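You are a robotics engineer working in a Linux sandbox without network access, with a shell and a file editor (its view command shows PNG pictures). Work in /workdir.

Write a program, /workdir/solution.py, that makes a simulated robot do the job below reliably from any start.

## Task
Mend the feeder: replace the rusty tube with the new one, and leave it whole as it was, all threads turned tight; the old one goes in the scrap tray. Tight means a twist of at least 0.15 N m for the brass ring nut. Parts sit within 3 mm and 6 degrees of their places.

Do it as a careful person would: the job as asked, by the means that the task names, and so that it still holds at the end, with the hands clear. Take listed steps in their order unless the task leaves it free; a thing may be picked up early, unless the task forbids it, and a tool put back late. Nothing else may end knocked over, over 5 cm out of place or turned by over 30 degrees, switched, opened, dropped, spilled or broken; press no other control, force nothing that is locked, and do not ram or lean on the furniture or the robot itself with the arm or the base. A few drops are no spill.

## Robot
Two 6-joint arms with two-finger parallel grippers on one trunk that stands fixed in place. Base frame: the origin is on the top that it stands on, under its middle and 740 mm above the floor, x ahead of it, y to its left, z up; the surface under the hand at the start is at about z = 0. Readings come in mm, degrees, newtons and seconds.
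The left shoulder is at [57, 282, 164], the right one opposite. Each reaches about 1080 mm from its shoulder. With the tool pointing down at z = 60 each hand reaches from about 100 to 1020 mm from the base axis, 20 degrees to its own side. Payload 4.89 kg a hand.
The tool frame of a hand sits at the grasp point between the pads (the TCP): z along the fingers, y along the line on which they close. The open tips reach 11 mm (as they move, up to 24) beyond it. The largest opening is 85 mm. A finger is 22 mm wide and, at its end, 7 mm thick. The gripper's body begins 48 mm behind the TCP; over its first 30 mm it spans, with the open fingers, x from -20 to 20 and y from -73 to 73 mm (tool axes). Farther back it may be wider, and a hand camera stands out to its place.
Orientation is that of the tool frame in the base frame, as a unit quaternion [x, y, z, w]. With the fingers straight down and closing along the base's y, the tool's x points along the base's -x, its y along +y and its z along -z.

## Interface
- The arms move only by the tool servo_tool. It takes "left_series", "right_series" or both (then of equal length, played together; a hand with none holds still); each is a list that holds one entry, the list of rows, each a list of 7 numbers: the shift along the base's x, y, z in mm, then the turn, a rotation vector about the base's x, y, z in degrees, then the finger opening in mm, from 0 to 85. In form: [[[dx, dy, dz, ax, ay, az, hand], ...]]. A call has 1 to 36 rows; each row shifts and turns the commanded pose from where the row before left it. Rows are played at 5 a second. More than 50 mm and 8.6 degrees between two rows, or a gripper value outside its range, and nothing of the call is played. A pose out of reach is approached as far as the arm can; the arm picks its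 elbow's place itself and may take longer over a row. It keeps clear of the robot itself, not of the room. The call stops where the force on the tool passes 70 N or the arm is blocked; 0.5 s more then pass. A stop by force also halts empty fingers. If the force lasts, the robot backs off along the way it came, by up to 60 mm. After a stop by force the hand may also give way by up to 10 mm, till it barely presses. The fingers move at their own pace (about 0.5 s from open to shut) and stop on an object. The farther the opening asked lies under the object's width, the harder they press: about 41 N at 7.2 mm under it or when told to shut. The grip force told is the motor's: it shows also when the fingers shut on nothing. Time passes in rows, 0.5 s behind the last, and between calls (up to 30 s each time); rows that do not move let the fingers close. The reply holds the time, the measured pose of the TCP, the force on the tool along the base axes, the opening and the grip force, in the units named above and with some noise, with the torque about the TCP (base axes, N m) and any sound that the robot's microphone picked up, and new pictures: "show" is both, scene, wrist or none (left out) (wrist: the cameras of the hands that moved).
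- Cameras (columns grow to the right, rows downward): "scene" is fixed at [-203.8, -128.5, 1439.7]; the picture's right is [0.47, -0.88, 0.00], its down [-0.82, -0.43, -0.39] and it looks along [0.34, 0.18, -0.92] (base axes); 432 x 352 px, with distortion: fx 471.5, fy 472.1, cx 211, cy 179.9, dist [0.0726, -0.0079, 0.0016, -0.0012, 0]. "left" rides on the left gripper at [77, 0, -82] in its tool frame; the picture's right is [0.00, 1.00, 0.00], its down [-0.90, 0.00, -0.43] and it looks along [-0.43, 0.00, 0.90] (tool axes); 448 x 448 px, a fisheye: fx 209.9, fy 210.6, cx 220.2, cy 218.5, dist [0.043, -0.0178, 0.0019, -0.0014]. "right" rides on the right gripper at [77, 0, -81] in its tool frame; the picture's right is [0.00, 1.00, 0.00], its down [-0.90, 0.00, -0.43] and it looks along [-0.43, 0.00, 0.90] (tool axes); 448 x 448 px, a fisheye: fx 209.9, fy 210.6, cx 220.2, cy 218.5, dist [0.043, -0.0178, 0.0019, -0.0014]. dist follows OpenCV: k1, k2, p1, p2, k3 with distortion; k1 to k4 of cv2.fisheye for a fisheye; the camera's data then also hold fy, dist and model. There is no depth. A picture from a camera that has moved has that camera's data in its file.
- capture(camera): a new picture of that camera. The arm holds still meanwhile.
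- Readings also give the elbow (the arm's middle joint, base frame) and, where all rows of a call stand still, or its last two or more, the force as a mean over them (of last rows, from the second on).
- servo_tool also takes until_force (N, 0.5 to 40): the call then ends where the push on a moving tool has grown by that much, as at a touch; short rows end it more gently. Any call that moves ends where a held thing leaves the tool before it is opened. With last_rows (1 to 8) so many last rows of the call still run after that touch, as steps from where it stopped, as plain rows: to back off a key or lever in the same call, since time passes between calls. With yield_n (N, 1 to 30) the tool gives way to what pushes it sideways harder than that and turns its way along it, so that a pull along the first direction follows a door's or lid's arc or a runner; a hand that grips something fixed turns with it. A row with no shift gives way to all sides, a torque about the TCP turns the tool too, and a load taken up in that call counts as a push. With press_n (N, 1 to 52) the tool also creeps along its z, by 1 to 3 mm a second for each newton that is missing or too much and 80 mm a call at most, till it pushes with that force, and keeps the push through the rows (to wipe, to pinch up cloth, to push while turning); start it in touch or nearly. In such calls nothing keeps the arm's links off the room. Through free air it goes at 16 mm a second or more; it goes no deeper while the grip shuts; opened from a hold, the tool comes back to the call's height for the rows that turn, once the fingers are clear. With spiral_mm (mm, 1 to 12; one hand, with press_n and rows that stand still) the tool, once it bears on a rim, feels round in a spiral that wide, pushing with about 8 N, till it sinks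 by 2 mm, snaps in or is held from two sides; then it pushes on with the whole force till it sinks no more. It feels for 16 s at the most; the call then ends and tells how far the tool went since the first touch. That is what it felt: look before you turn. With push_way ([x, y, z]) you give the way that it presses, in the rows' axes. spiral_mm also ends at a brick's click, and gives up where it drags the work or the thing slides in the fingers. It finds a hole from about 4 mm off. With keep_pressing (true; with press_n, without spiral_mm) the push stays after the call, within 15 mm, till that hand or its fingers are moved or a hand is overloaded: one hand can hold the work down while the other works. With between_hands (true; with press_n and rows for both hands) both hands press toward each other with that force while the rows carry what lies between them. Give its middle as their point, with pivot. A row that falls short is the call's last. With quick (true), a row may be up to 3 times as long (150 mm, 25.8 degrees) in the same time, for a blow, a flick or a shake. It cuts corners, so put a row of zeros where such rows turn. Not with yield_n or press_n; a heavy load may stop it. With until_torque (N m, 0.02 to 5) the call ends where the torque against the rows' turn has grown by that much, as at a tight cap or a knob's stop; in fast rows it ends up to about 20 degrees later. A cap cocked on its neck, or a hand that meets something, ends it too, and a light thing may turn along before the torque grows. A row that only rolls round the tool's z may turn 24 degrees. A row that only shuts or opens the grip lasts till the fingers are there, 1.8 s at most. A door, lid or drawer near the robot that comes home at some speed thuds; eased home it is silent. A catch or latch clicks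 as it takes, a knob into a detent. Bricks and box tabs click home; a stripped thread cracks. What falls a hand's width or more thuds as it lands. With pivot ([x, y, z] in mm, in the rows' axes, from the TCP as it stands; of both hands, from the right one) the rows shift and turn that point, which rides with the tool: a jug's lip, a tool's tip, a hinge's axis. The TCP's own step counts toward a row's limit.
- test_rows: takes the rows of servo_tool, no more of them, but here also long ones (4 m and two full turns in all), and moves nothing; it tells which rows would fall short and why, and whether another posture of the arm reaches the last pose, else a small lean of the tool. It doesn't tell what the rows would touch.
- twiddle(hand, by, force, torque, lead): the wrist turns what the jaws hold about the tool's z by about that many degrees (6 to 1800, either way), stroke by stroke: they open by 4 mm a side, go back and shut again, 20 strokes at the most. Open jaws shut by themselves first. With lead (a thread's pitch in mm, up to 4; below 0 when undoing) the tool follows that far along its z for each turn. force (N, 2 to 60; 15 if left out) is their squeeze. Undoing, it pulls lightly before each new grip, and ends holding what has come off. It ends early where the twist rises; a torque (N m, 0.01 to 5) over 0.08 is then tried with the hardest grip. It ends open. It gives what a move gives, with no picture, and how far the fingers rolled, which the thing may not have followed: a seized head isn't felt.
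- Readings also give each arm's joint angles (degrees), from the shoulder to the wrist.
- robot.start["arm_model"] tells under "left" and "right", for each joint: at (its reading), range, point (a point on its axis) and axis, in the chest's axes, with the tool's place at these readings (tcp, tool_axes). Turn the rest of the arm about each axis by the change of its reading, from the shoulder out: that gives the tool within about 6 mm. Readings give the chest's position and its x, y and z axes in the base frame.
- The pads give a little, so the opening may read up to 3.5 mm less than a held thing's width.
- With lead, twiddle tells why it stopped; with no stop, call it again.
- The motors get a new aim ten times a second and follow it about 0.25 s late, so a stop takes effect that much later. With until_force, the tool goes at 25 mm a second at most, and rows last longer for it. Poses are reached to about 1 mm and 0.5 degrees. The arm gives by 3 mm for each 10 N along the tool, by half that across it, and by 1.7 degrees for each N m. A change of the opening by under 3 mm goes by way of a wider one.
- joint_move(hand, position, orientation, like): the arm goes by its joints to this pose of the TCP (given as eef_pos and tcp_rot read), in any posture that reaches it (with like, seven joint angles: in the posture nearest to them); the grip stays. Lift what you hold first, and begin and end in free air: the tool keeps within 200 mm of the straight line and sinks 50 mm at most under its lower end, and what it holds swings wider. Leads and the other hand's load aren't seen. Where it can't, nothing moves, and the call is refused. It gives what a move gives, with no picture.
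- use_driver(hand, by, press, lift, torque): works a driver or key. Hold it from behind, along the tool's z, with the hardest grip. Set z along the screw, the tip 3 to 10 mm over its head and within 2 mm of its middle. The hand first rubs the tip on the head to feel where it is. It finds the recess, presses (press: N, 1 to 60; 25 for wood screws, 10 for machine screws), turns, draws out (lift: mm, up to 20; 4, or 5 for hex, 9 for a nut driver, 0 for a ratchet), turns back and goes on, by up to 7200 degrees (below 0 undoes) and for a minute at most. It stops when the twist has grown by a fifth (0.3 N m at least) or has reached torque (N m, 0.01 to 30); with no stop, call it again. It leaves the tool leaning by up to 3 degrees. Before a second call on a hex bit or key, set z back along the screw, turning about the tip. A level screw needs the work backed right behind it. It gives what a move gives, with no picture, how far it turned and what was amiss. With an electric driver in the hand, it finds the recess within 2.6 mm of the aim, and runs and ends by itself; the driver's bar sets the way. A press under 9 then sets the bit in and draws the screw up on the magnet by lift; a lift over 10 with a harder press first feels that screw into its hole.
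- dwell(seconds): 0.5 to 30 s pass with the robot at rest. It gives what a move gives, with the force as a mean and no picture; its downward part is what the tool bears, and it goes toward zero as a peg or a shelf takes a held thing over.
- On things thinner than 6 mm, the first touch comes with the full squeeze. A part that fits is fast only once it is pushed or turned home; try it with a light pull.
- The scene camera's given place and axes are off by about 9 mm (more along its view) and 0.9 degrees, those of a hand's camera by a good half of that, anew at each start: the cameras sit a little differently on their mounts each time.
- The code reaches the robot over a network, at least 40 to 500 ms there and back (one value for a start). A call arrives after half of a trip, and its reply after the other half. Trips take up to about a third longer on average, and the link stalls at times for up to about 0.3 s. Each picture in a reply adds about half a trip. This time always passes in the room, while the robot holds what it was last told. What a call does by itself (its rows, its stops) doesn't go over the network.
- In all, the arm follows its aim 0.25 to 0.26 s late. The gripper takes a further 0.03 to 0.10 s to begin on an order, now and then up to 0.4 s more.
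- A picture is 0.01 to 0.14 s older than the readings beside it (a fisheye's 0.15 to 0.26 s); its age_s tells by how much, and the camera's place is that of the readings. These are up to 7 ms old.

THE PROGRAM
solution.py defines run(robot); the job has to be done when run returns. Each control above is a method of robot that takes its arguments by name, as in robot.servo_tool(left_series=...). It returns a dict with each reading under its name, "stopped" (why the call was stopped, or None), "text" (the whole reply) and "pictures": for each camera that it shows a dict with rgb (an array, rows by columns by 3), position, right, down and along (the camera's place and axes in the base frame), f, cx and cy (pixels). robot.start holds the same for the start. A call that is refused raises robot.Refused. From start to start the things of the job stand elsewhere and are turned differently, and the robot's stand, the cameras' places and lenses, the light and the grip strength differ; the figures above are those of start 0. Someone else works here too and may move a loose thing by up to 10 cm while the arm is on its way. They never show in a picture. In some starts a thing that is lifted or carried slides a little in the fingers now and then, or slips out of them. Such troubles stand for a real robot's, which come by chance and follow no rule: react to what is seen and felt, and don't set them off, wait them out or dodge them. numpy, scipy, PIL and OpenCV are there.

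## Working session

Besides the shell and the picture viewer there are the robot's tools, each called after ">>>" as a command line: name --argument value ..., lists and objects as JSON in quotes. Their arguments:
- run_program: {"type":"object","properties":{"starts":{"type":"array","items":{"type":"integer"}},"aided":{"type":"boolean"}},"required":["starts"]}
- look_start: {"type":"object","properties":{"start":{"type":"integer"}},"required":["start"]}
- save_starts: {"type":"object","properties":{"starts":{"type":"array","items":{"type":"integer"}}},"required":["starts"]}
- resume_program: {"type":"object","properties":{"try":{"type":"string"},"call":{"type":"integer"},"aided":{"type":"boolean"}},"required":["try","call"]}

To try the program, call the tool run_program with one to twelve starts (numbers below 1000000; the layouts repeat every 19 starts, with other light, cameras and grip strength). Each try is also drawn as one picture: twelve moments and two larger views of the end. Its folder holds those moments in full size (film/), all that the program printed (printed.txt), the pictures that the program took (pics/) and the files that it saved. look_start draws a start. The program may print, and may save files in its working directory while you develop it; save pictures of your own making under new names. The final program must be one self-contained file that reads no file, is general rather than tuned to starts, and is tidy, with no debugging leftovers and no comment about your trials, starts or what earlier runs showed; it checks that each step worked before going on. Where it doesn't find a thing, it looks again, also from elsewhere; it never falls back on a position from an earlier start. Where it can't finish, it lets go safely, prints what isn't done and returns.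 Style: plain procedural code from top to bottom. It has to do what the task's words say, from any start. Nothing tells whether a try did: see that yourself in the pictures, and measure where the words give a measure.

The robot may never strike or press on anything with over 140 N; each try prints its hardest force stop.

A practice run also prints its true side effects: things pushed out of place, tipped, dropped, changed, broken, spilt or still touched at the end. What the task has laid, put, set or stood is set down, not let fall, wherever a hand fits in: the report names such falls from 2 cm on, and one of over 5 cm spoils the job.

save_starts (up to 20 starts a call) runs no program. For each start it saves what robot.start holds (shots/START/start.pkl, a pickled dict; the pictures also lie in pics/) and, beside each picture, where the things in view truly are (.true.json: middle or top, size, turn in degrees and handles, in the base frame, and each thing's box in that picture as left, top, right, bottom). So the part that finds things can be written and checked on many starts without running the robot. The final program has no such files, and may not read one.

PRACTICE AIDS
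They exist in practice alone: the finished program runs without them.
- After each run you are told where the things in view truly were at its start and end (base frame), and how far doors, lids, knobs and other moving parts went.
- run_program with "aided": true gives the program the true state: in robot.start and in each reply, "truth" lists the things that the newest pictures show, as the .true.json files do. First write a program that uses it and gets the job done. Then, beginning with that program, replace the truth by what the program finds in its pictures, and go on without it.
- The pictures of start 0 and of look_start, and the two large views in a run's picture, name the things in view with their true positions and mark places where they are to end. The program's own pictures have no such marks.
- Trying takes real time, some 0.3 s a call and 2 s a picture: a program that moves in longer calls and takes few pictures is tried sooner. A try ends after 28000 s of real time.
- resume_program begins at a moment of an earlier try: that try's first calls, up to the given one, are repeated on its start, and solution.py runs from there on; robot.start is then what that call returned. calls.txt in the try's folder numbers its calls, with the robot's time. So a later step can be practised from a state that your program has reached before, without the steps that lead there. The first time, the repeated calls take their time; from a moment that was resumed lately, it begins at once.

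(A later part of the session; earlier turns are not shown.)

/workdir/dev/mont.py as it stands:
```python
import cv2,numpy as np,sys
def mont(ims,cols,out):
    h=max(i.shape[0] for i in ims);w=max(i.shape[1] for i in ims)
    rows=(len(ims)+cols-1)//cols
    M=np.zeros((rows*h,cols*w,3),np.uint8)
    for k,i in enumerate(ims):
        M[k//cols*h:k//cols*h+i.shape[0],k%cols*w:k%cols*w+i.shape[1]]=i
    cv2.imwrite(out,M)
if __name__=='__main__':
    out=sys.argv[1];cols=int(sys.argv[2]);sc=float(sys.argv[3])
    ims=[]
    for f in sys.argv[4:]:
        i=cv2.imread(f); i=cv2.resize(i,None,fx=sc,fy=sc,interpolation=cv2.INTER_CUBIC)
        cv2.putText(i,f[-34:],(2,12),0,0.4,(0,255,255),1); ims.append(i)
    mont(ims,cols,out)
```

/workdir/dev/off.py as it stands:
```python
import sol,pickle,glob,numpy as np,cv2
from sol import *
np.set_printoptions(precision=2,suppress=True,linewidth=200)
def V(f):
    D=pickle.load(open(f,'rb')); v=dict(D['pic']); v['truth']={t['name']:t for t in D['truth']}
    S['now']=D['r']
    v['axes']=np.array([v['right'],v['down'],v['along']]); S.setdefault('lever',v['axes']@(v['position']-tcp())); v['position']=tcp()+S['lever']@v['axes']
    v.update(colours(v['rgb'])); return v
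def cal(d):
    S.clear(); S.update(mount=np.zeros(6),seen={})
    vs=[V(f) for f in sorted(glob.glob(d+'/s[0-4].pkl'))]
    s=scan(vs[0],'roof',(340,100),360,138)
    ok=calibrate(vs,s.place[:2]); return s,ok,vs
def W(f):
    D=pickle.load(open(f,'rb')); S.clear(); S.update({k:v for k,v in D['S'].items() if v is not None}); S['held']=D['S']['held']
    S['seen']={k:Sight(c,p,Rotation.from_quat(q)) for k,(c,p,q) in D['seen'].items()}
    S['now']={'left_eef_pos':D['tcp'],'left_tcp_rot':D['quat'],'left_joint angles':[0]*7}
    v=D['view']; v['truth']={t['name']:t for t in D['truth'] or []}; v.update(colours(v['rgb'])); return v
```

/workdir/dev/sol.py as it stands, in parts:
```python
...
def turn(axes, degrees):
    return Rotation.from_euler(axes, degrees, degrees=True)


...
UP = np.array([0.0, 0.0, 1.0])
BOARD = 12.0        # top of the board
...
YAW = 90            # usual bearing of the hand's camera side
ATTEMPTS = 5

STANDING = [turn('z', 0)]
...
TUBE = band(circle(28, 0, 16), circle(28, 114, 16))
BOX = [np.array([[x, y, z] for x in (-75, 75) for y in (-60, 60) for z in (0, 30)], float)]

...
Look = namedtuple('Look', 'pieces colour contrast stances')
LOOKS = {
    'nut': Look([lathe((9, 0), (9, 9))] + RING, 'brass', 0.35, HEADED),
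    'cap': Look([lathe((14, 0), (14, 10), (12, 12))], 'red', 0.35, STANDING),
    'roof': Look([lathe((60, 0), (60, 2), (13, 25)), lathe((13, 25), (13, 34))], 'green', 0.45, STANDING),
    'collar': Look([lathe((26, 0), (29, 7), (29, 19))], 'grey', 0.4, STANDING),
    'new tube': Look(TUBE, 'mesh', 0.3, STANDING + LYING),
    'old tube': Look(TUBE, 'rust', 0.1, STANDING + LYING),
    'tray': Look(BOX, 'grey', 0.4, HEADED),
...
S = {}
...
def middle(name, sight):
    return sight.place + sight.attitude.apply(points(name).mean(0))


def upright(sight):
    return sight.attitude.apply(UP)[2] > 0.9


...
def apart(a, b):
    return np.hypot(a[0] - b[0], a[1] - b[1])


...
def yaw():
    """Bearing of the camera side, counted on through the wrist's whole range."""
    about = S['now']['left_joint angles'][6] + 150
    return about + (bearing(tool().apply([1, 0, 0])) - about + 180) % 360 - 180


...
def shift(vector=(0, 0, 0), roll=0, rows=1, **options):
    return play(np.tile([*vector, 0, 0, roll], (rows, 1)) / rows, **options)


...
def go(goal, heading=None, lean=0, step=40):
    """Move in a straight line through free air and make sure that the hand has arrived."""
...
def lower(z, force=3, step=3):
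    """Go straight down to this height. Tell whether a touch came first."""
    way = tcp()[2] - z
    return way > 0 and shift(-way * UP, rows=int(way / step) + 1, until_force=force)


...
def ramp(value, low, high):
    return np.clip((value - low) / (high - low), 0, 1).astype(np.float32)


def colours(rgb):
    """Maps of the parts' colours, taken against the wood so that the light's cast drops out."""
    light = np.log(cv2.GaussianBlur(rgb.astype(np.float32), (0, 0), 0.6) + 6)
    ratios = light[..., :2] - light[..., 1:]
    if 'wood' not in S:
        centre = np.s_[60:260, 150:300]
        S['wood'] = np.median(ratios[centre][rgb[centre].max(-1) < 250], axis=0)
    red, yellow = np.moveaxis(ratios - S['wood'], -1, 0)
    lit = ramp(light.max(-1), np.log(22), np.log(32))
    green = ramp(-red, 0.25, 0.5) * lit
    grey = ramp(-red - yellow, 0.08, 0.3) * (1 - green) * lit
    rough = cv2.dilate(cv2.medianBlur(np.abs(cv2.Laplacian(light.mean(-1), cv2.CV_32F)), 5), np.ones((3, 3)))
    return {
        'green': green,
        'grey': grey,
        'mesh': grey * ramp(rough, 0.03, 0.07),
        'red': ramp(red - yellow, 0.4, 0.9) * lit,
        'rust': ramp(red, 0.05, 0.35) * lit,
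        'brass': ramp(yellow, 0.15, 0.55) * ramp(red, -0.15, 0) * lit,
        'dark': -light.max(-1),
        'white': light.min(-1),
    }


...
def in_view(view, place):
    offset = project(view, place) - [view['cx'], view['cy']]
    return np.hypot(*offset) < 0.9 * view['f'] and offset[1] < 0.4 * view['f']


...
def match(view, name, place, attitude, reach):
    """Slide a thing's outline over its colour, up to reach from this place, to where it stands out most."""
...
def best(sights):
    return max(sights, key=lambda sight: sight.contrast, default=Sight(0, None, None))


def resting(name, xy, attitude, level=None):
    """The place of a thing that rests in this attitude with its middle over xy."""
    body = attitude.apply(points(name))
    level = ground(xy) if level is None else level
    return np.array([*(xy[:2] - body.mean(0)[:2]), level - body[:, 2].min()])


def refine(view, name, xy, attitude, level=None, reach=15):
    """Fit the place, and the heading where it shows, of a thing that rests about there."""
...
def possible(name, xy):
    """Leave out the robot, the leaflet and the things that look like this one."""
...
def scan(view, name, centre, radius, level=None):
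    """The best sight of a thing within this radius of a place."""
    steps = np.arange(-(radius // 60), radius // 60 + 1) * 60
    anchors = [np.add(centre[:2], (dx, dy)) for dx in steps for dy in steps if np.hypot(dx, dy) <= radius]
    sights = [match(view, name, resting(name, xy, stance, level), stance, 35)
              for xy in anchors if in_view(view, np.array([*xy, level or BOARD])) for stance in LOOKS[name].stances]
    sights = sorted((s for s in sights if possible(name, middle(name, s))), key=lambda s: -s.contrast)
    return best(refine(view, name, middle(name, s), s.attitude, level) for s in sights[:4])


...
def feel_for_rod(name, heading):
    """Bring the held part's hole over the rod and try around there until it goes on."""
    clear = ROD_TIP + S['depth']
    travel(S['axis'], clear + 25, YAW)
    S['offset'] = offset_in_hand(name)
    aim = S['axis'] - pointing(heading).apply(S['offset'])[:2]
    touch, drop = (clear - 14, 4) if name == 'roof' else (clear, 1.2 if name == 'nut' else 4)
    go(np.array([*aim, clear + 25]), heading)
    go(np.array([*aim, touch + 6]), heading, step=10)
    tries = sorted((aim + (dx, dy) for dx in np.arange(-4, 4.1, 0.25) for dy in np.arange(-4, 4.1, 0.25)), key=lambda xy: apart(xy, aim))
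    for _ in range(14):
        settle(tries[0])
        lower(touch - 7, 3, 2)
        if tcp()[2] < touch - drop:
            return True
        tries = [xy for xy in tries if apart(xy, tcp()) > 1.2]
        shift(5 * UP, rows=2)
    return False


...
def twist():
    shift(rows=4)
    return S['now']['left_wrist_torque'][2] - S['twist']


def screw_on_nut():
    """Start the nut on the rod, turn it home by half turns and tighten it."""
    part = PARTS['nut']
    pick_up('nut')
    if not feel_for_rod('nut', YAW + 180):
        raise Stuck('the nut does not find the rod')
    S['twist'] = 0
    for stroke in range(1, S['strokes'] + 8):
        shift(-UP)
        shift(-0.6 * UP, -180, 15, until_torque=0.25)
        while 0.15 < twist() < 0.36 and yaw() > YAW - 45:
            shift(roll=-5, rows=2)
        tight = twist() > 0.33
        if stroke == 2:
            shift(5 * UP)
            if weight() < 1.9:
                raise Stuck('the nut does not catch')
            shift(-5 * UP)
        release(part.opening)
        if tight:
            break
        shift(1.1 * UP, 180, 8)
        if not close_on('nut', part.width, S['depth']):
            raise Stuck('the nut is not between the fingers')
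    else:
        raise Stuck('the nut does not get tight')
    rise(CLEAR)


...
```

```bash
    for name,v in (('tray',vs[1 if '010' in d else 2]),('new tube',vs[0])):
        s=scan(v,name,v['position'],360); S['seen'][name]=s; line+=' | %s %.2f %s %.0f'%(name,s.contrast,middle(name,s),bearing(s.attitude.apply([1,0,.001]) if upright(s) else s.attitude.apply(UP)))
    line+=' true %s'%vs[0]['truth']['new tube']['centre']
    s=nut_on_top(vs[-1]); line+=' nut %.2f %.0f'%(s.contrast,bearing(s.attitude.apply([1,0,0])))
    print(line,'%.1fs'%(time.time()-t0))
    if '007' in d:
        for f,name in [('cap0','cap'),('roof0','roof'),('collar0','collar'),('tube0','old tube'),('new3','new tube'),('collar6','collar'),('roof6','roof'),('cap6','cap')]:
            v=V(f'{d}/{f}.pkl'); tip=refine(v,'rod tip',S['axis'],STANDING[0],ROD_TIP,3)
            o=[match(v,n,np.array([*tip.place[:2],PARTS[n].seat]),STANDING[0],5) for n in ('cap','roof','collar','old tube','new tube')]
            print('    ',f,'tip %.2f'%tip.contrast,tip.place[:2],' '.join('%.2f(%.1f)'%(x.contrast,apart(x.place,tip.place)) for x in o))
        line=''
        for f,name in [('n0','nut'),('nut5','nut'),('cap2','cap'),('cap5','cap'),('roof2','roof'),('roof5','roof'),('collar2','collar'),('collar5','collar'),('new2','new tube'),('tube2','old tube')]:
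            v=V(f'{d}/{f}.pkl'); sol.look=lambda:v; S['depth']=PARTS[name].grip; line+=' %s%s'%(f,offset_in_hand(name)[:2].round(1))
        print(line)
E
python t7.py
```

```text
start20 roof 0.80 True [224.82  19.88] | tray 0.90 [ 224.7  -162.68   27.  ] 92 | new tube 0.71 [155.45 137.19  69.  ] 0 true [156.0, 138.0, 69.0] nut 0.68 88 2.2s
start21 roof 0.77 True [224.79 -29.81] | tray 0.91 [ 225.07 -211.33   27.  ] 90 | new tube 0.67 [206.29 226.62  69.  ] 0 true [207.0, 227.0, 69.0] nut 0.72 87 2.1s
start22 roof 0.82 True [224.93  19.95] | tray 0.90 [ 226.97 -162.95   27.  ] 90 | new tube 0.70 [270.88 239.75  69.  ] 0 true [272.0, 240.0, 69.0] nut 0.71 92 2.2s
start23 roof 0.78 True [224.69 -30.15] | tray 0.90 [ 225.98 -211.34   27.  ] 90 | new tube 0.59 [168.8  186.95  69.  ] 0 true [171.0, 187.0, 69.0] nut 0.71 90 2.2s
start25 roof 0.74 True [224.79  19.87] | tray 0.89 [ 225.44 -161.94   27.  ] 90 | new tube 0.65 [274.97 208.59  69.  ] 0 true [275.0, 209.0, 69.0] nut 0.71 88 2.3s
start27 roof 0.79 True [224.59  70.28] | tray 0.90 [ 225.29 -111.74   27.  ] 92 | new tube 0.70 [183.23 226.93  69.  ] 0 true [185.0, 227.0, 69.0] nut 0.67 90 2.5s
start29 roof 0.55 True [224.9   20.03] | tray 0.90 [ 224.58 -162.49   27.  ] 90 | new tube 0.67 [228.85 225.43  69.  ] 0 true [229.0, 226.0, 69.0] nut 0.75 92 2.5s
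start30 roof 0.67 True [ 275.   -130.02] | tray 0.91 [ 276.61 -312.63   27.  ] 90 | new tube 0.81 [124.38  83.59  28.  ] -3 true [124.0, 84.0, 27.0] nut 0.74 92 2.5s
start32 roof 0.82 True [224.84  20.12] | tray 0.91 [ 225.97 -161.92   27.  ] 90 | new tube 0.68 [261.39 222.38  69.  ] 0 true [262.0, 222.0, 69.0] nut 0.69 88 2.7s
start34 roof 0.79 True [225.15  20.06] | tray 0.92 [ 223.23 -162.42   27.  ] 90 | new tube 0.70 [161.26 153.29  69.  ] 0 true [160.0, 154.0, 69.0] nut 0.72 88 2.9s
start36 roof 0.82 True [224.76  20.01] | tray 0.90 [ 225.97 -162.04   27.  ] 90 | new tube 0.70 [280.45 164.95  69.  ] 0 true [282.0, 166.0, 69.0] nut 0.70 90 2.7s
start49 roof 0.71 True [ 274.69 -129.78] | tray 0.91 [ 275.99 -311.38   27.  ] 90 | new tube 0.80 [122.95  84.36  28.  ] -2 true [124.0, 84.0, 27.0] nut 0.70 92 2.7s
_start0 roof 0.74 True [224.8   19.87] | tray 0.82 [ 225.25 -161.51   27.  ] 90 | new tube 0.71 [156.55 191.6   69.  ] 0 true [158.0, 192.0, 69.0] nut 0.60 88 2.8s
     cap0 tip 0.60 [225.56  19.36] 0.66(0.5) 0.74(0.3) 0.04(6.9) 0.19(7.5) 0.01(7.7)
     roof0 tip 0.58 [225.65  19.26] 0.00(8.8) 0.81(0.2) 0.12(5.3) 0.00(8.5) 0.08(7.7)
     collar0 tip 0.62 [225.7   19.38] 0.00(8.7) 0.00(8.6) 0.72(1.6) 0.09(1.2) 0.06(10.2)
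     tube0 tip 0.82 [225.39  19.68] 0.00(7.4) 0.02(8.6) -0.04(9.3) 0.31(1.2) 0.02(7.4)
     new3 tip 0.91 [225.29  19.18] 0.00(8.6) 0.03(8.5) 0.45(5.1) -0.01(7.5) 0.45(2.8)
     collar6 tip 0.71 [225.25  19.72] 0.00(8.7) 0.00(8.6) 0.65(2.2) -0.00(7.5) 0.14(3.7)
     roof6 tip 0.62 [225.5   19.34] 0.00(8.9) 0.81(0.1) 0.12(5.3) 0.00(3.7) 0.08(7.6)
     cap6 tip 0.60 [225.62  19.49] 0.66(0.7) 0.75(0.1) 0.03(7.0) 0.20(7.7) 0.02(7.5)
 n0[-0.3 -0.2] nut5[-0.1 -0.2] cap2[-1.3 -0. ] cap5[-1.4 -0. ] roof2[-1.8 -0.1] roof5[-2.5 -0. ] collar2[-1.2 -0. ] collar5[-0.8 -0. ] new2[-2.3 -0.5] tube2[-3.1 -0.2]
start14 roof 0.81 True [224.72  19.98] | tray 0.85 [ 224.67 -161.17   27.  ] 90 | new tube 0.72 [294.72 136.24  69.  ] 0 true [296.0, 137.0, 69.0] nut 0.63 90 2.4s
     cap0 tip 0.68 [223.85  19.81] 0.67(0.5) 0.74(0.2) 0.03(7.5) 0.17(9.1) 0.01(8.1)
     roof0 tip 0.73 [224.27  19.82] 0.00(9.3) 0.81(0.3) 0.12(7.7) 0.00(7.8) 0.07(7.9)
     collar0 tip 0.60 [223.99  19.79] 0.00(9.3) 0.00(9.0) 0.73(1.2) 0.08(1.6) 0.04(10.6)
     tube0 tip 0.87 [224.09  20.4 ] 0.00(9.3) 0.01(9.1) -0.02(9.7) 0.29(1.3) 0.02(7.7)
     new3 tip 0.91 [224.42  19.92] 0.00(9.4) 0.02(9.2) 0.43(5.2) -0.01(7.8) 0.46(1.8)
     collar6 tip 0.67 [225.4   19.31] 0.00(9.4) 0.00(9.2) 0.66(2.2) -0.01(7.8) 0.14(4.6)
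     roof6 tip 0.68 [224.89  19.48] 0.00(9.3) 0.83(0.8) 0.13(5.1) 0.00(6.2) 0.08(8.2)
     cap6 tip 0.65 [225.39  19.71] 0.66(0.7) 0.74(0.6) 0.03(7.4) 0.16(8.1) 0.01(8.0)
 n0[ 0.4 -0.1] nut5[ 1.1 -0.1] cap2[ 0.4 -0.2] cap5[ 0.7 -0.1] roof2[-0.1 -0.2] roof5[ 1.4 -0.2] collar2[-0.9 -0.1] collar5[-0.2 -0.2] new2[-2.  -0.5] tube2[-0.8 -0.3]
_start5 roof 0.79 True [224.95  69.75] | tray 0.77 [ 225.45 -111.81   27.  ] 90 | new tube 0.64 [240.72 336.02  69.  ] 0 true [242.0, 335.0, 69.0] nut 0.61 87 2.6s
     cap0 tip 0.78 [224.85  68.87] 0.71(0.6) 0.68(0.8) 0.04(7.5) 0.16(7.8) 0.01(9.9)
     roof0 tip 0.74 [224.69  68.55] 0.00(9.3) 0.77(0.7) 0.11(5.8) 0.00(4.4) 0.05(7.7)
     collar0 tip 0.63 [225.02  69.01] 0.00(9.3) 0.00(9.1) 0.70(0.7) 0.08(3.2) 0.05(10.6)
     tube0 tip 0.76 [224.89  69.06] 0.00(9.4) 0.01(9.1) -0.04(9.7) 0.27(0.2) 0.02(9.5)
     new3 tip 0.90 [224.88  69.17] 0.00(7.1) 0.07(9.1) -0.03(7.6) 0.05(7.3) 0.06(7.6)
     collar6 tip 0.98 [225.68  69.95] 0.00(9.4) 0.00(9.0) 0.13(7.6) 0.04(10.4) 0.14(7.9)
     roof6 tip 0.95 [225.57  70.05] 0.00(9.2) 0.51(6.9) 0.00(9.2) 0.00(9.8) 0.02(10.4)
     cap6 tip 0.87 [225.99  70.  ] 0.00(2.4) 0.44(6.8) -0.03(9.6) 0.07(10.4) 0.00(10.4)
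 n0[-0.9  0.1] nut5[0.2 0.2] cap2[-1.4  0.2] cap5[-1.4  0.3] roof2[-2.5  0.2] roof5[-2.5  0.3] collar2[-1.4  0.3] collar5[-0.2  0.3] new2[-8.8  1.3] tube2[-0.6  0.1]
_start9 roof 0.66 True [ 274.64 -129.83] | tray 0.82 [ 274.9 -310.8   27. ] 90 | new tube 0.66 [229.46 111.77  69.  ] 0 true [231.0, 111.0, 69.0] nut 0.71 92 2.6s
     cap0 tip 0.82 [ 275.16 -130.49] 0.69(0.6) 0.72(0.4) 0.02(7.2) 0.18(7.4) 0.01(7.7)
     roof0 tip 0.84 [ 275.04 -130.08] 0.00(8.9) 0.82(0.4) 0.09(2.9) 0.00(7.2) 0.05(7.8)
     collar0 tip 0.80 [ 275.35 -129.9 ] 0.00(8.8) 0.00(8.7) 0.68(1.7) 0.05(2.2) 0.04(10.3)
     tube0 tip 0.90 [ 275.15 -129.57] 0.00(8.6) 0.02(8.5) -0.03(9.1) 0.28(1.0) 0.01(8.6)
     new3 tip 0.63 [ 275.32 -129.13] 0.00(9.7) 0.08(8.8) 0.04(4.2) 0.04(7.9) 0.09(5.4)
     collar6 tip 0.58 [ 275.06 -129.51] 0.00(9.7) 0.08(8.8) 0.03(4.1) 0.04(7.9) 0.09(5.1)
     roof6 tip 0.59 [ 274.86 -129.52] 0.00(9.7) 0.08(8.8) 0.04(2.8) 0.03(7.9) 0.09(5.1)
     cap6 tip 0.56 [ 275.24 -129.37] 0.00(9.7) 0.08(8.9) 0.06(4.5) 0.02(7.8) 0.10(5.3)
 n0[-0.3  0.5] nut5[ 3.6 -1.2] cap2[-0.3 -0. ] cap5[ 5.2 -8.7] roof2[0.5 0.2] roof5[ 3.2 -8.8] collar2[-0.4  0.1] collar5[ 7.6 -8.5] new2[1.6 2.9] tube2[-1.9  0.3]
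```

```bash
cd /workdir/dev; python - <<'E'
s=open('sol.py').read()
def rep(a,b):
    global s
    assert s.count(a)==1,(a,s.count(a)); s=s.replace(a,b)
rep("""BOX = [np.array([[x, y, z] for x in (-75, 75) for y in (-60, 60) for z in (0, 30)], float)]""","""BOX = [np.array([[x, y, 30] for x in (-75, 75) for y in (-60, 60)] + [[0, 0, 0]], float)]""")
rep("""    rough = cv2.dilate(cv2.medianBlur(np.abs(cv2.Laplacian(light.mean(-1), cv2.CV_32F)), 5), np.ones((3, 3)))
""","""    grain = cv2.medianBlur(np.abs(cv2.Laplacian(light.mean(-1), cv2.CV_32F)), 5)
    rough = ramp(cv2.dilate(grain, np.ones((3, 3))), 0.03, 0.07)
    crimson = ramp(red - yellow, 0.4, 0.9) * lit
""")
rep("grey * ramp(rough, 0.03, 0.07)","grey * rough")
rep("'red': ramp(red - yellow, 0.4, 0.9) * lit,","'red': crimson,")
rep("'rust': ramp(red, 0.05, 0.35) * lit,","'rust': ramp(cv2.blur(red, (3, 3)), -0.08, 0.08) * rough * (1 - crimson) * lit,")
rep("""    go(np.array([*aim, touch + 6]), heading, step=10)
""","""    lower(touch + 5, 3, 5)
""")
rep("""def screw_on_nut():""","""def drive_nut():
    \"\"\"Turn the held nut in by half a turn. Tell whether it has come tight.\"\"\"
    end = yaw() - 180
    for _ in range(4):
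        way = yaw() - end
        if way < 4:
            break
        shift(-way / 300 * UP, -way, int(way / 12) + 1, until_torque=0.25)
        while yaw() > end - 60:
            torque = twist()
            if torque > TIGHT:
                return True
            if torque < 0.12:
                break
            shift(roll=-5, rows=2)
    return False


def screw_on_nut():""")
rep("""        shift(-0.6 * UP, -180, 15, until_torque=0.25)
        while 0.15 < twist() < 0.36 and yaw() > YAW - 45:
            shift(roll=-5, rows=2)
        tight = twist() > 0.33
""","""        tight = drive_nut()
""")
rep("ATTEMPTS = 5\n","TIGHT = 0.38        # twist in N m at which the nut is well tight\nATTEMPTS = 5\n")
rep("'old tube': Look(TUBE, 'rust', 0.1,","'old tube': Look(TUBE, 'rust', 0.3,")
open('sol.py','w').write(s)
E
cat > t8.py <<'E'
from off import *
for d in sorted(glob.glob('../runs/007_*')):
    s,ok,vs=cal(d); S['seen']['tray']=scan(vs[2],'tray',vs[2]['position'],360); print(d,middle('tray',S['seen']['tray']),S['seen']['tray'].contrast)
    for f in ('tube_old3','bare','survey','tube0','cap0','collar0'):
        v=V(f'{d}/{f}.pkl'); s=scan(v,'old tube',v['position'],360); o=match(v,'old tube',np.array([*S['axis'],24]),STANDING[0],5)
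        print('  ',f,'%.2f'%s.contrast,middle('old tube',s),upright(s),v['truth'].get('rusty tube',{}).get('centre'),'on feeder %.2f %.1f'%(o.contrast,apart(o.place,S['axis'])))
E
python t8.py; cat sol.py dbg.py > ../solution.py
```

```text
../runs/007_start0 [ 225.27 -159.59   36.  ] 0.744577944278717
   tube_old3 0.46 [ 235.52 -184.34   44.  ] False [225.0, -159.0, 73.0] on feeder 0.05 3.9
   bare 0.48 [ 225.5  -167.42   73.  ] True [225.0, -159.0, 73.0] on feeder 0.20 2.8
   survey 0.51 [ 221.14 -170.65   73.  ] True [225.0, -159.0, 73.0] on feeder 0.16 7.2
   tube0 0.37 [231.03 -36.43  40.  ] False [225.0, 20.0, 81.0] on feeder 0.37 2.8
   cap0 0.18 [ 499.42 -176.95   69.  ] True [226.0, 20.0, 81.0] on feeder 0.03 9.7
   collar0 0.20 [ 392.92 -135.24   40.  ] False [226.0, 20.0, 81.0] on feeder -0.01 7.3
../runs/007_start14 [ 224.64 -159.99   36.  ] 0.7819738388061523
   tube_old3 0.47 [ 234.94 -184.39   44.  ] False [226.0, -158.0, 73.0] on feeder 0.09 3.6
   bare 0.50 [ 226.45 -167.65   73.  ] True [226.0, -158.0, 73.0] on feeder 0.20 3.1
   survey 0.55 [ 221.67 -169.85   73.  ] True [226.0, -158.0, 73.0] on feeder 0.15 6.7
   tube0 0.24 [ 385.54 -141.05   40.  ] False [224.0, 20.0, 81.0] on feeder 0.34 2.4
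   cap0 0.21 [ 454.39 -225.67   40.  ] False [224.0, 20.0, 81.0] on feeder 0.03 8.6
   collar0 0.26 [ 386.3  -141.38   40.  ] False [224.0, 20.0, 81.0] on feeder 0.03 7.7
../runs/007_start5 [ 225.43 -110.16   36.  ] 0.716905951499939
   tube_old3 0.47 [ 235.24 -133.94   44.  ] False [225.0, -108.0, 73.0] on feeder 0.09 3.2
   bare 0.48 [ 226.38 -120.43   73.  ] True [225.0, -108.0, 73.0] on feeder 0.19 3.1
   survey 0.56 [ 221.52 -117.17   73.  ] True [225.0, -108.0, 73.0] on feeder 0.26 4.6
   tube0 0.26 [359.31 -82.12  40.  ] False [225.0, 70.0, 81.0] on feeder 0.32 4.6
   cap0 0.31 [ 450.34 -187.22   40.  ] False [225.0, 70.0, 81.0] on feeder 0.02 9.2
   collar0 0.26 [360.3  -81.75  40.  ] False [225.0, 70.0, 81.0] on feeder 0.07 7.5
../runs/007_start9 [ 274.88 -308.88   36.  ] 0.7481247186660767
   tube_old3 0.42 [ 274.88 -308.58   73.  ] True [275.0, -308.0, 73.0] on feeder 0.18 1.6
   bare 0.45 [ 276.01 -322.46   73.  ] True [275.0, -308.0, 73.0] on feeder 0.16 3.1
   survey 0.39 [252.86 -68.76  40.  ] False [275.0, -308.0, 73.0] on feeder 0.12 6.7
   tube0 0.22 [ 455.86 -282.36   40.  ] False [275.0, -130.0, 81.0] on feeder 0.33 2.6
   cap0 0.20 [ 438.35 -290.49   40.  ] False [276.0, -130.0, 81.0] on feeder 0.02 10.2
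   collar0 0.22 [ 456.28 -281.37   40.  ] False [276.0, -130.0, 81.0] on feeder 0.04 7.3
```

```bash
cd /workdir/dev; python - <<'E'
s=open('sol.py').read()
a="""'rust': ramp(cv2.blur(red, (3, 3)), -0.08, 0.08) * rough * (1 - crimson) * lit,"""
b="""'rust': cv2.morphologyEx(wires, cv2.MORPH_CLOSE, np.ones((5, 5))),"""
assert a in s; s=s.replace(a,b)
a="""    return {
        'green': green,"""
b="""    wires = ramp(cv2.morphologyEx(red, cv2.MORPH_TOPHAT, np.ones((11, 11))), 0.06, 0.16) * ramp(red, -0.1, 0) * lit
    return {
        'green': green,"""
assert a in s; s=s.replace(a,b)
open('sol.py','w').write(s)
E
cat >> t8.py <<'E'
from mont import mont
out=[]
for d in ['../runs/007_start0','../runs/007_start9']:
    cal(d)
    for f in ('tube_old3','bare','tube0','cap0'):
        v=V(f'{d}/{f}.pkl'); out.append(np.dstack([v['rust'][:360]*255]*3).astype(np.uint8))
mont(out,4,'m.png')
E
python t8.py
```

```text
../runs/007_start0 [ 225.27 -159.59   36.  ] 0.744577944278717
   tube_old3 0.31 [ 235.53 -186.     44.  ] False [225.0, -159.0, 73.0] on feeder 0.01 8.2
   bare 0.38 [ 224.69 -159.51   73.  ] True [225.0, -159.0, 73.0] on feeder 0.06 7.4
   survey 0.41 [ 224.13 -159.54   73.  ] True [225.0, -159.0, 73.0] on feeder 0.03 11.8
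   tube0 0.17 [382.95 -71.3   40.  ] False [225.0, 20.0, 81.0] on feeder 0.41 1.7
   cap0 0.25 [198.29 -82.89  40.  ] False [226.0, 20.0, 81.0] on feeder 0.08 7.2
   collar0 0.18 [379.14 -64.78  40.  ] False [226.0, 20.0, 81.0] on feeder 0.16 1.0
../runs/007_start14 [ 224.64 -159.99   36.  ] 0.7819738388061523
   tube_old3 0.31 [ 234.95 -185.24   44.  ] False [226.0, -158.0, 73.0] on feeder 0.03 8.2
   bare 0.38 [ 225.05 -158.78   73.  ] True [226.0, -158.0, 73.0] on feeder 0.08 8.7
   survey 0.41 [ 224.39 -159.79   73.  ] True [226.0, -158.0, 73.0] on feeder 0.05 8.9
   tube0 0.17 [378.95 -72.61  40.  ] False [224.0, 20.0, 81.0] on feeder 0.35 1.9
   cap0 0.25 [196.04 -89.71  40.  ] False [224.0, 20.0, 81.0] on feeder 0.05 5.8
   collar0 0.15 [373.16 -65.59  40.  ] False [224.0, 20.0, 81.0] on feeder 0.16 0.8
../runs/007_start5 [ 225.43 -110.16   36.  ] 0.716905951499939
   tube_old3 0.32 [ 234.76 -135.86   44.  ] False [225.0, -108.0, 73.0] on feeder 0.04 6.7
   bare 0.36 [ 225.18 -108.68   73.  ] True [225.0, -108.0, 73.0] on feeder 0.06 4.7
   survey 0.42 [ 223.86 -109.4    73.  ] True [225.0, -108.0, 73.0] on feeder 0.04 11.5
   tube0 0.15 [385.56 -15.73  40.  ] False [225.0, 70.0, 81.0] on feeder 0.31 1.9
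   cap0 0.25 [197.4  -38.92  44.  ] False [225.0, 70.0, 81.0] on feeder 0.06 7.2
   collar0 0.15 [385.75 -17.36  40.  ] False [225.0, 70.0, 81.0] on feeder 0.13 0.5
../runs/007_start9 [ 274.88 -308.88   36.  ] 0.7481247186660767
   tube_old3 0.43 [ 274.63 -308.45   73.  ] True [275.0, -308.0, 73.0] on feeder 0.03 6.2
   bare 0.36 [ 274.91 -307.78   73.  ] True [275.0, -308.0, 73.0] on feeder 0.04 11.2
   survey 0.13 [ 431.57 -186.07   69.  ] True [275.0, -308.0, 73.0] on feeder 0.10 9.7
   tube0 0.12 [ 418.64 -214.29   40.  ] False [275.0, -130.0, 81.0] on feeder 0.30 1.5
   cap0 0.23 [ 297.45 -236.65   40.  ] False [276.0, -130.0, 81.0] on feeder 0.07 7.3
   collar0 0.12 [ 434.63 -212.89   40.  ] False [276.0, -130.0, 81.0] on feeder 0.12 0.5
```

View /workdir/dev/m.png

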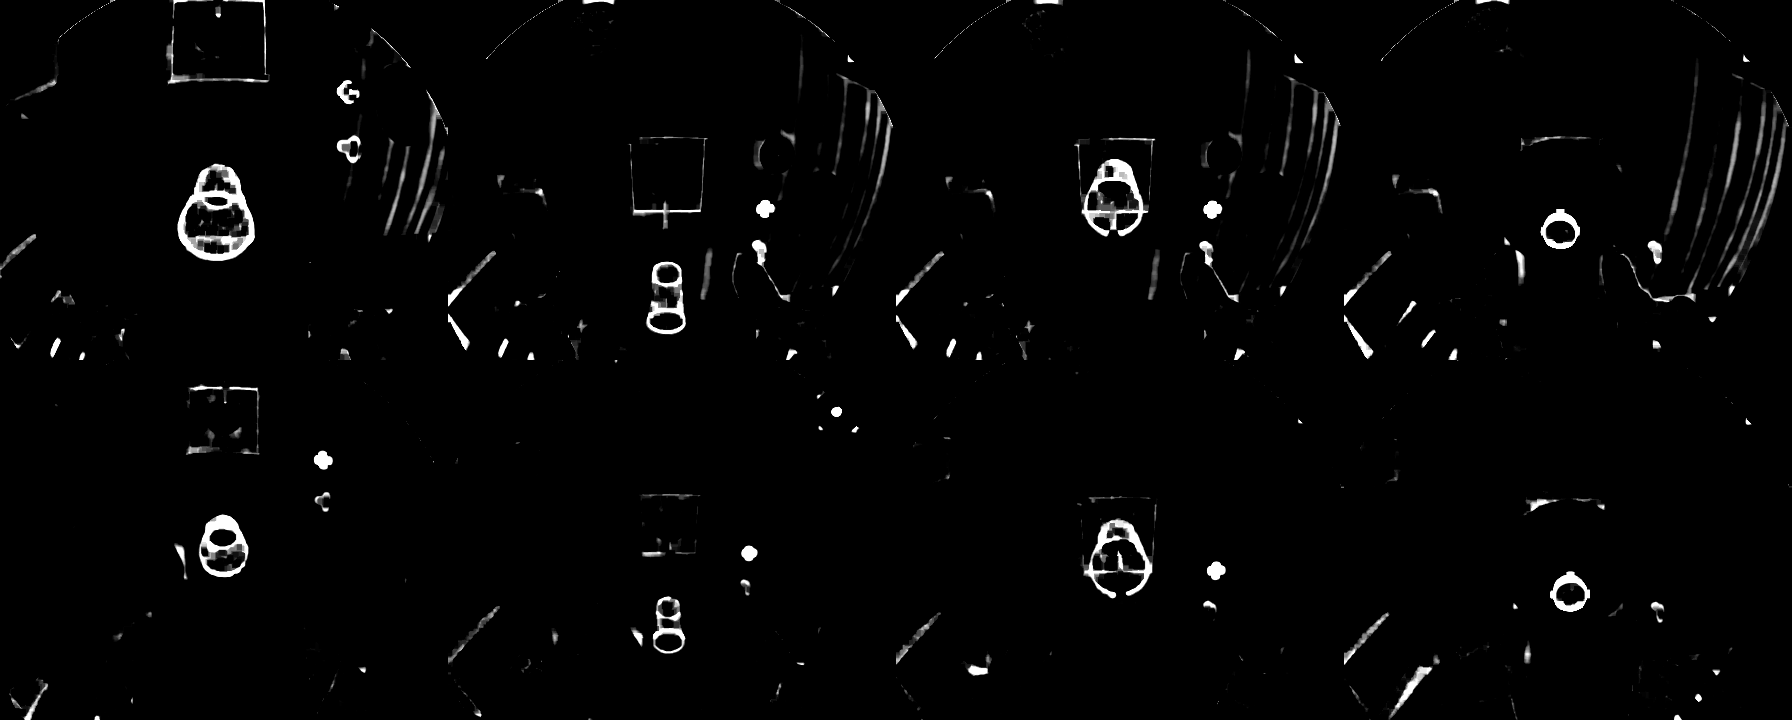

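```bash
cd /workdir/dev; python - <<'E'
s=open('sol.py').read()
def rep(a,b):
    global s
    assert s.count(a)==1,(a,s.count(a)); s=s.replace(a,b)
rep("""'rust': cv2.morphologyEx(wires, cv2.MORPH_CLOSE, np.ones((5, 5))),""","""'rust': cv2.morphologyEx(wires, cv2.MORPH_CLOSE, np.ones((9, 9))) * (1 - cv2.dilate(cv2.erode(crimson, np.ones((5, 5))), np.ones((11, 11)))),""")
rep("""    sights = [match(view, name, resting(name, xy, stance, level), stance, 35)
              for xy in anchors if in_view(view, np.array([*xy, level or BOARD])) for stance in LOOKS[name].stances]
    sights = sorted((s for s in sights if possible(name, middle(name, s))), key=lambda s: -s.contrast)
    return best(refine(view, name, middle(name, s), s.attitude, level) for s in sights[:4])
""","""    anchors = [xy for xy in anchors if in_view(view, np.array([*xy, level or BOARD]))]
    found = []
    for stance in LOOKS[name].stances:
        sights = [match(view, name, resting(name, xy, stance, level), stance, 35) for xy in anchors]
        sights = sorted((s for s in sights if possible(name, middle(name, s))), key=lambda s: -s.contrast)
        found += [refine(view, name, middle(name, s), stance, level) for s in sights[:2]]
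    return best(found)
""")
open('sol.py','w').write(s)
E
python t8.py;  cat sol.py dbg.py > ../solution.py
```

```text
../runs/007_start0 [ 225.31 -159.47   36.  ] 0.730861485004425
   tube_old3 0.41 [ 234.83 -184.31   44.  ] False [225.0, -159.0, 73.0] on feeder 0.01 8.2
   bare 0.44 [ 224.68 -159.52   73.  ] True [225.0, -159.0, 73.0] on feeder 0.07 7.3
   survey 0.60 [ 224.06 -159.47   73.  ] True [225.0, -159.0, 73.0] on feeder 0.04 11.8
   tube0 0.18 [199.12 -50.88  40.  ] False [225.0, 20.0, 81.0] on feeder 0.48 1.8
   cap0 0.22 [596.13  64.44  40.  ] False [226.0, 20.0, 81.0] on feeder -0.00 9.9
   collar0 0.25 [588.79  -8.67  40.  ] False [226.0, 20.0, 81.0] on feeder 0.19 1.0
../runs/007_start14 [ 224.78 -160.16   36.  ] 0.7733614444732666
   tube_old3 0.39 [ 234.71 -185.6    44.  ] False [226.0, -158.0, 73.0] on feeder 0.05 8.2
   bare 0.47 [ 225.14 -158.8    73.  ] True [226.0, -158.0, 73.0] on feeder 0.09 8.6
   survey 0.59 [ 224.32 -159.39   73.  ] True [226.0, -158.0, 73.0] on feeder 0.09 8.9
   tube0 0.16 [ 406.92 -142.97   40.  ] False [224.0, 20.0, 81.0] on feeder 0.42 1.9
   cap0 0.12 [ 390.9 -146.    40. ] False [224.0, 20.0, 81.0] on feeder -0.00 10.6
   collar0 0.14 [ 408.63 -141.88   40.  ] False [224.0, 20.0, 81.0] on feeder 0.18 1.0
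../runs/007_start5 [ 225.43 -110.16   36.  ] 0.716905951499939
   tube_old3 0.39 [ 234.9  -135.57   44.  ] False [225.0, -108.0, 73.0] on feeder 0.06 6.4
   bare 0.43 [ 225.18 -108.69   73.  ] True [225.0, -108.0, 73.0] on feeder 0.06 4.9
   survey 0.55 [ 223.88 -109.42   73.  ] True [225.0, -108.0, 73.0] on feeder 0.07 11.5
   tube0 0.09 [404.88 -93.43  40.  ] False [225.0, 70.0, 81.0] on feeder 0.38 2.0
   cap0 0.10 [ 136.33 -107.39   28.  ] False [225.0, 70.0, 81.0] on feeder 0.00 10.4
   collar0 0.08 [401.69 -91.33  40.  ] False [225.0, 70.0, 81.0] on feeder 0.18 0.5
../runs/007_start9 [ 274.78 -308.78   36.  ] 0.7560036778450012
   tube_old3 0.51 [ 274.65 -308.57   73.  ] True [275.0, -308.0, 73.0] on feeder 0.04 6.2
   bare 0.46 [ 274.91 -307.82   73.  ] True [275.0, -308.0, 73.0] on feeder 0.06 8.8
   survey 0.12 [536.6  241.41  40.  ] False [275.0, -308.0, 73.0] on feeder 0.10 9.7
   tube0 0.08 [ 333.2  -176.09   40.  ] False [275.0, -130.0, 81.0] on feeder 0.36 1.5
   cap0 0.05 [ 452.5  -259.59   40.  ] False [276.0, -130.0, 81.0] on feeder 0.00 7.4
   collar0 0.04 [ 462.58 -267.29   40.  ] False [276.0, -130.0, 81.0] on feeder 0.17 0.6
```

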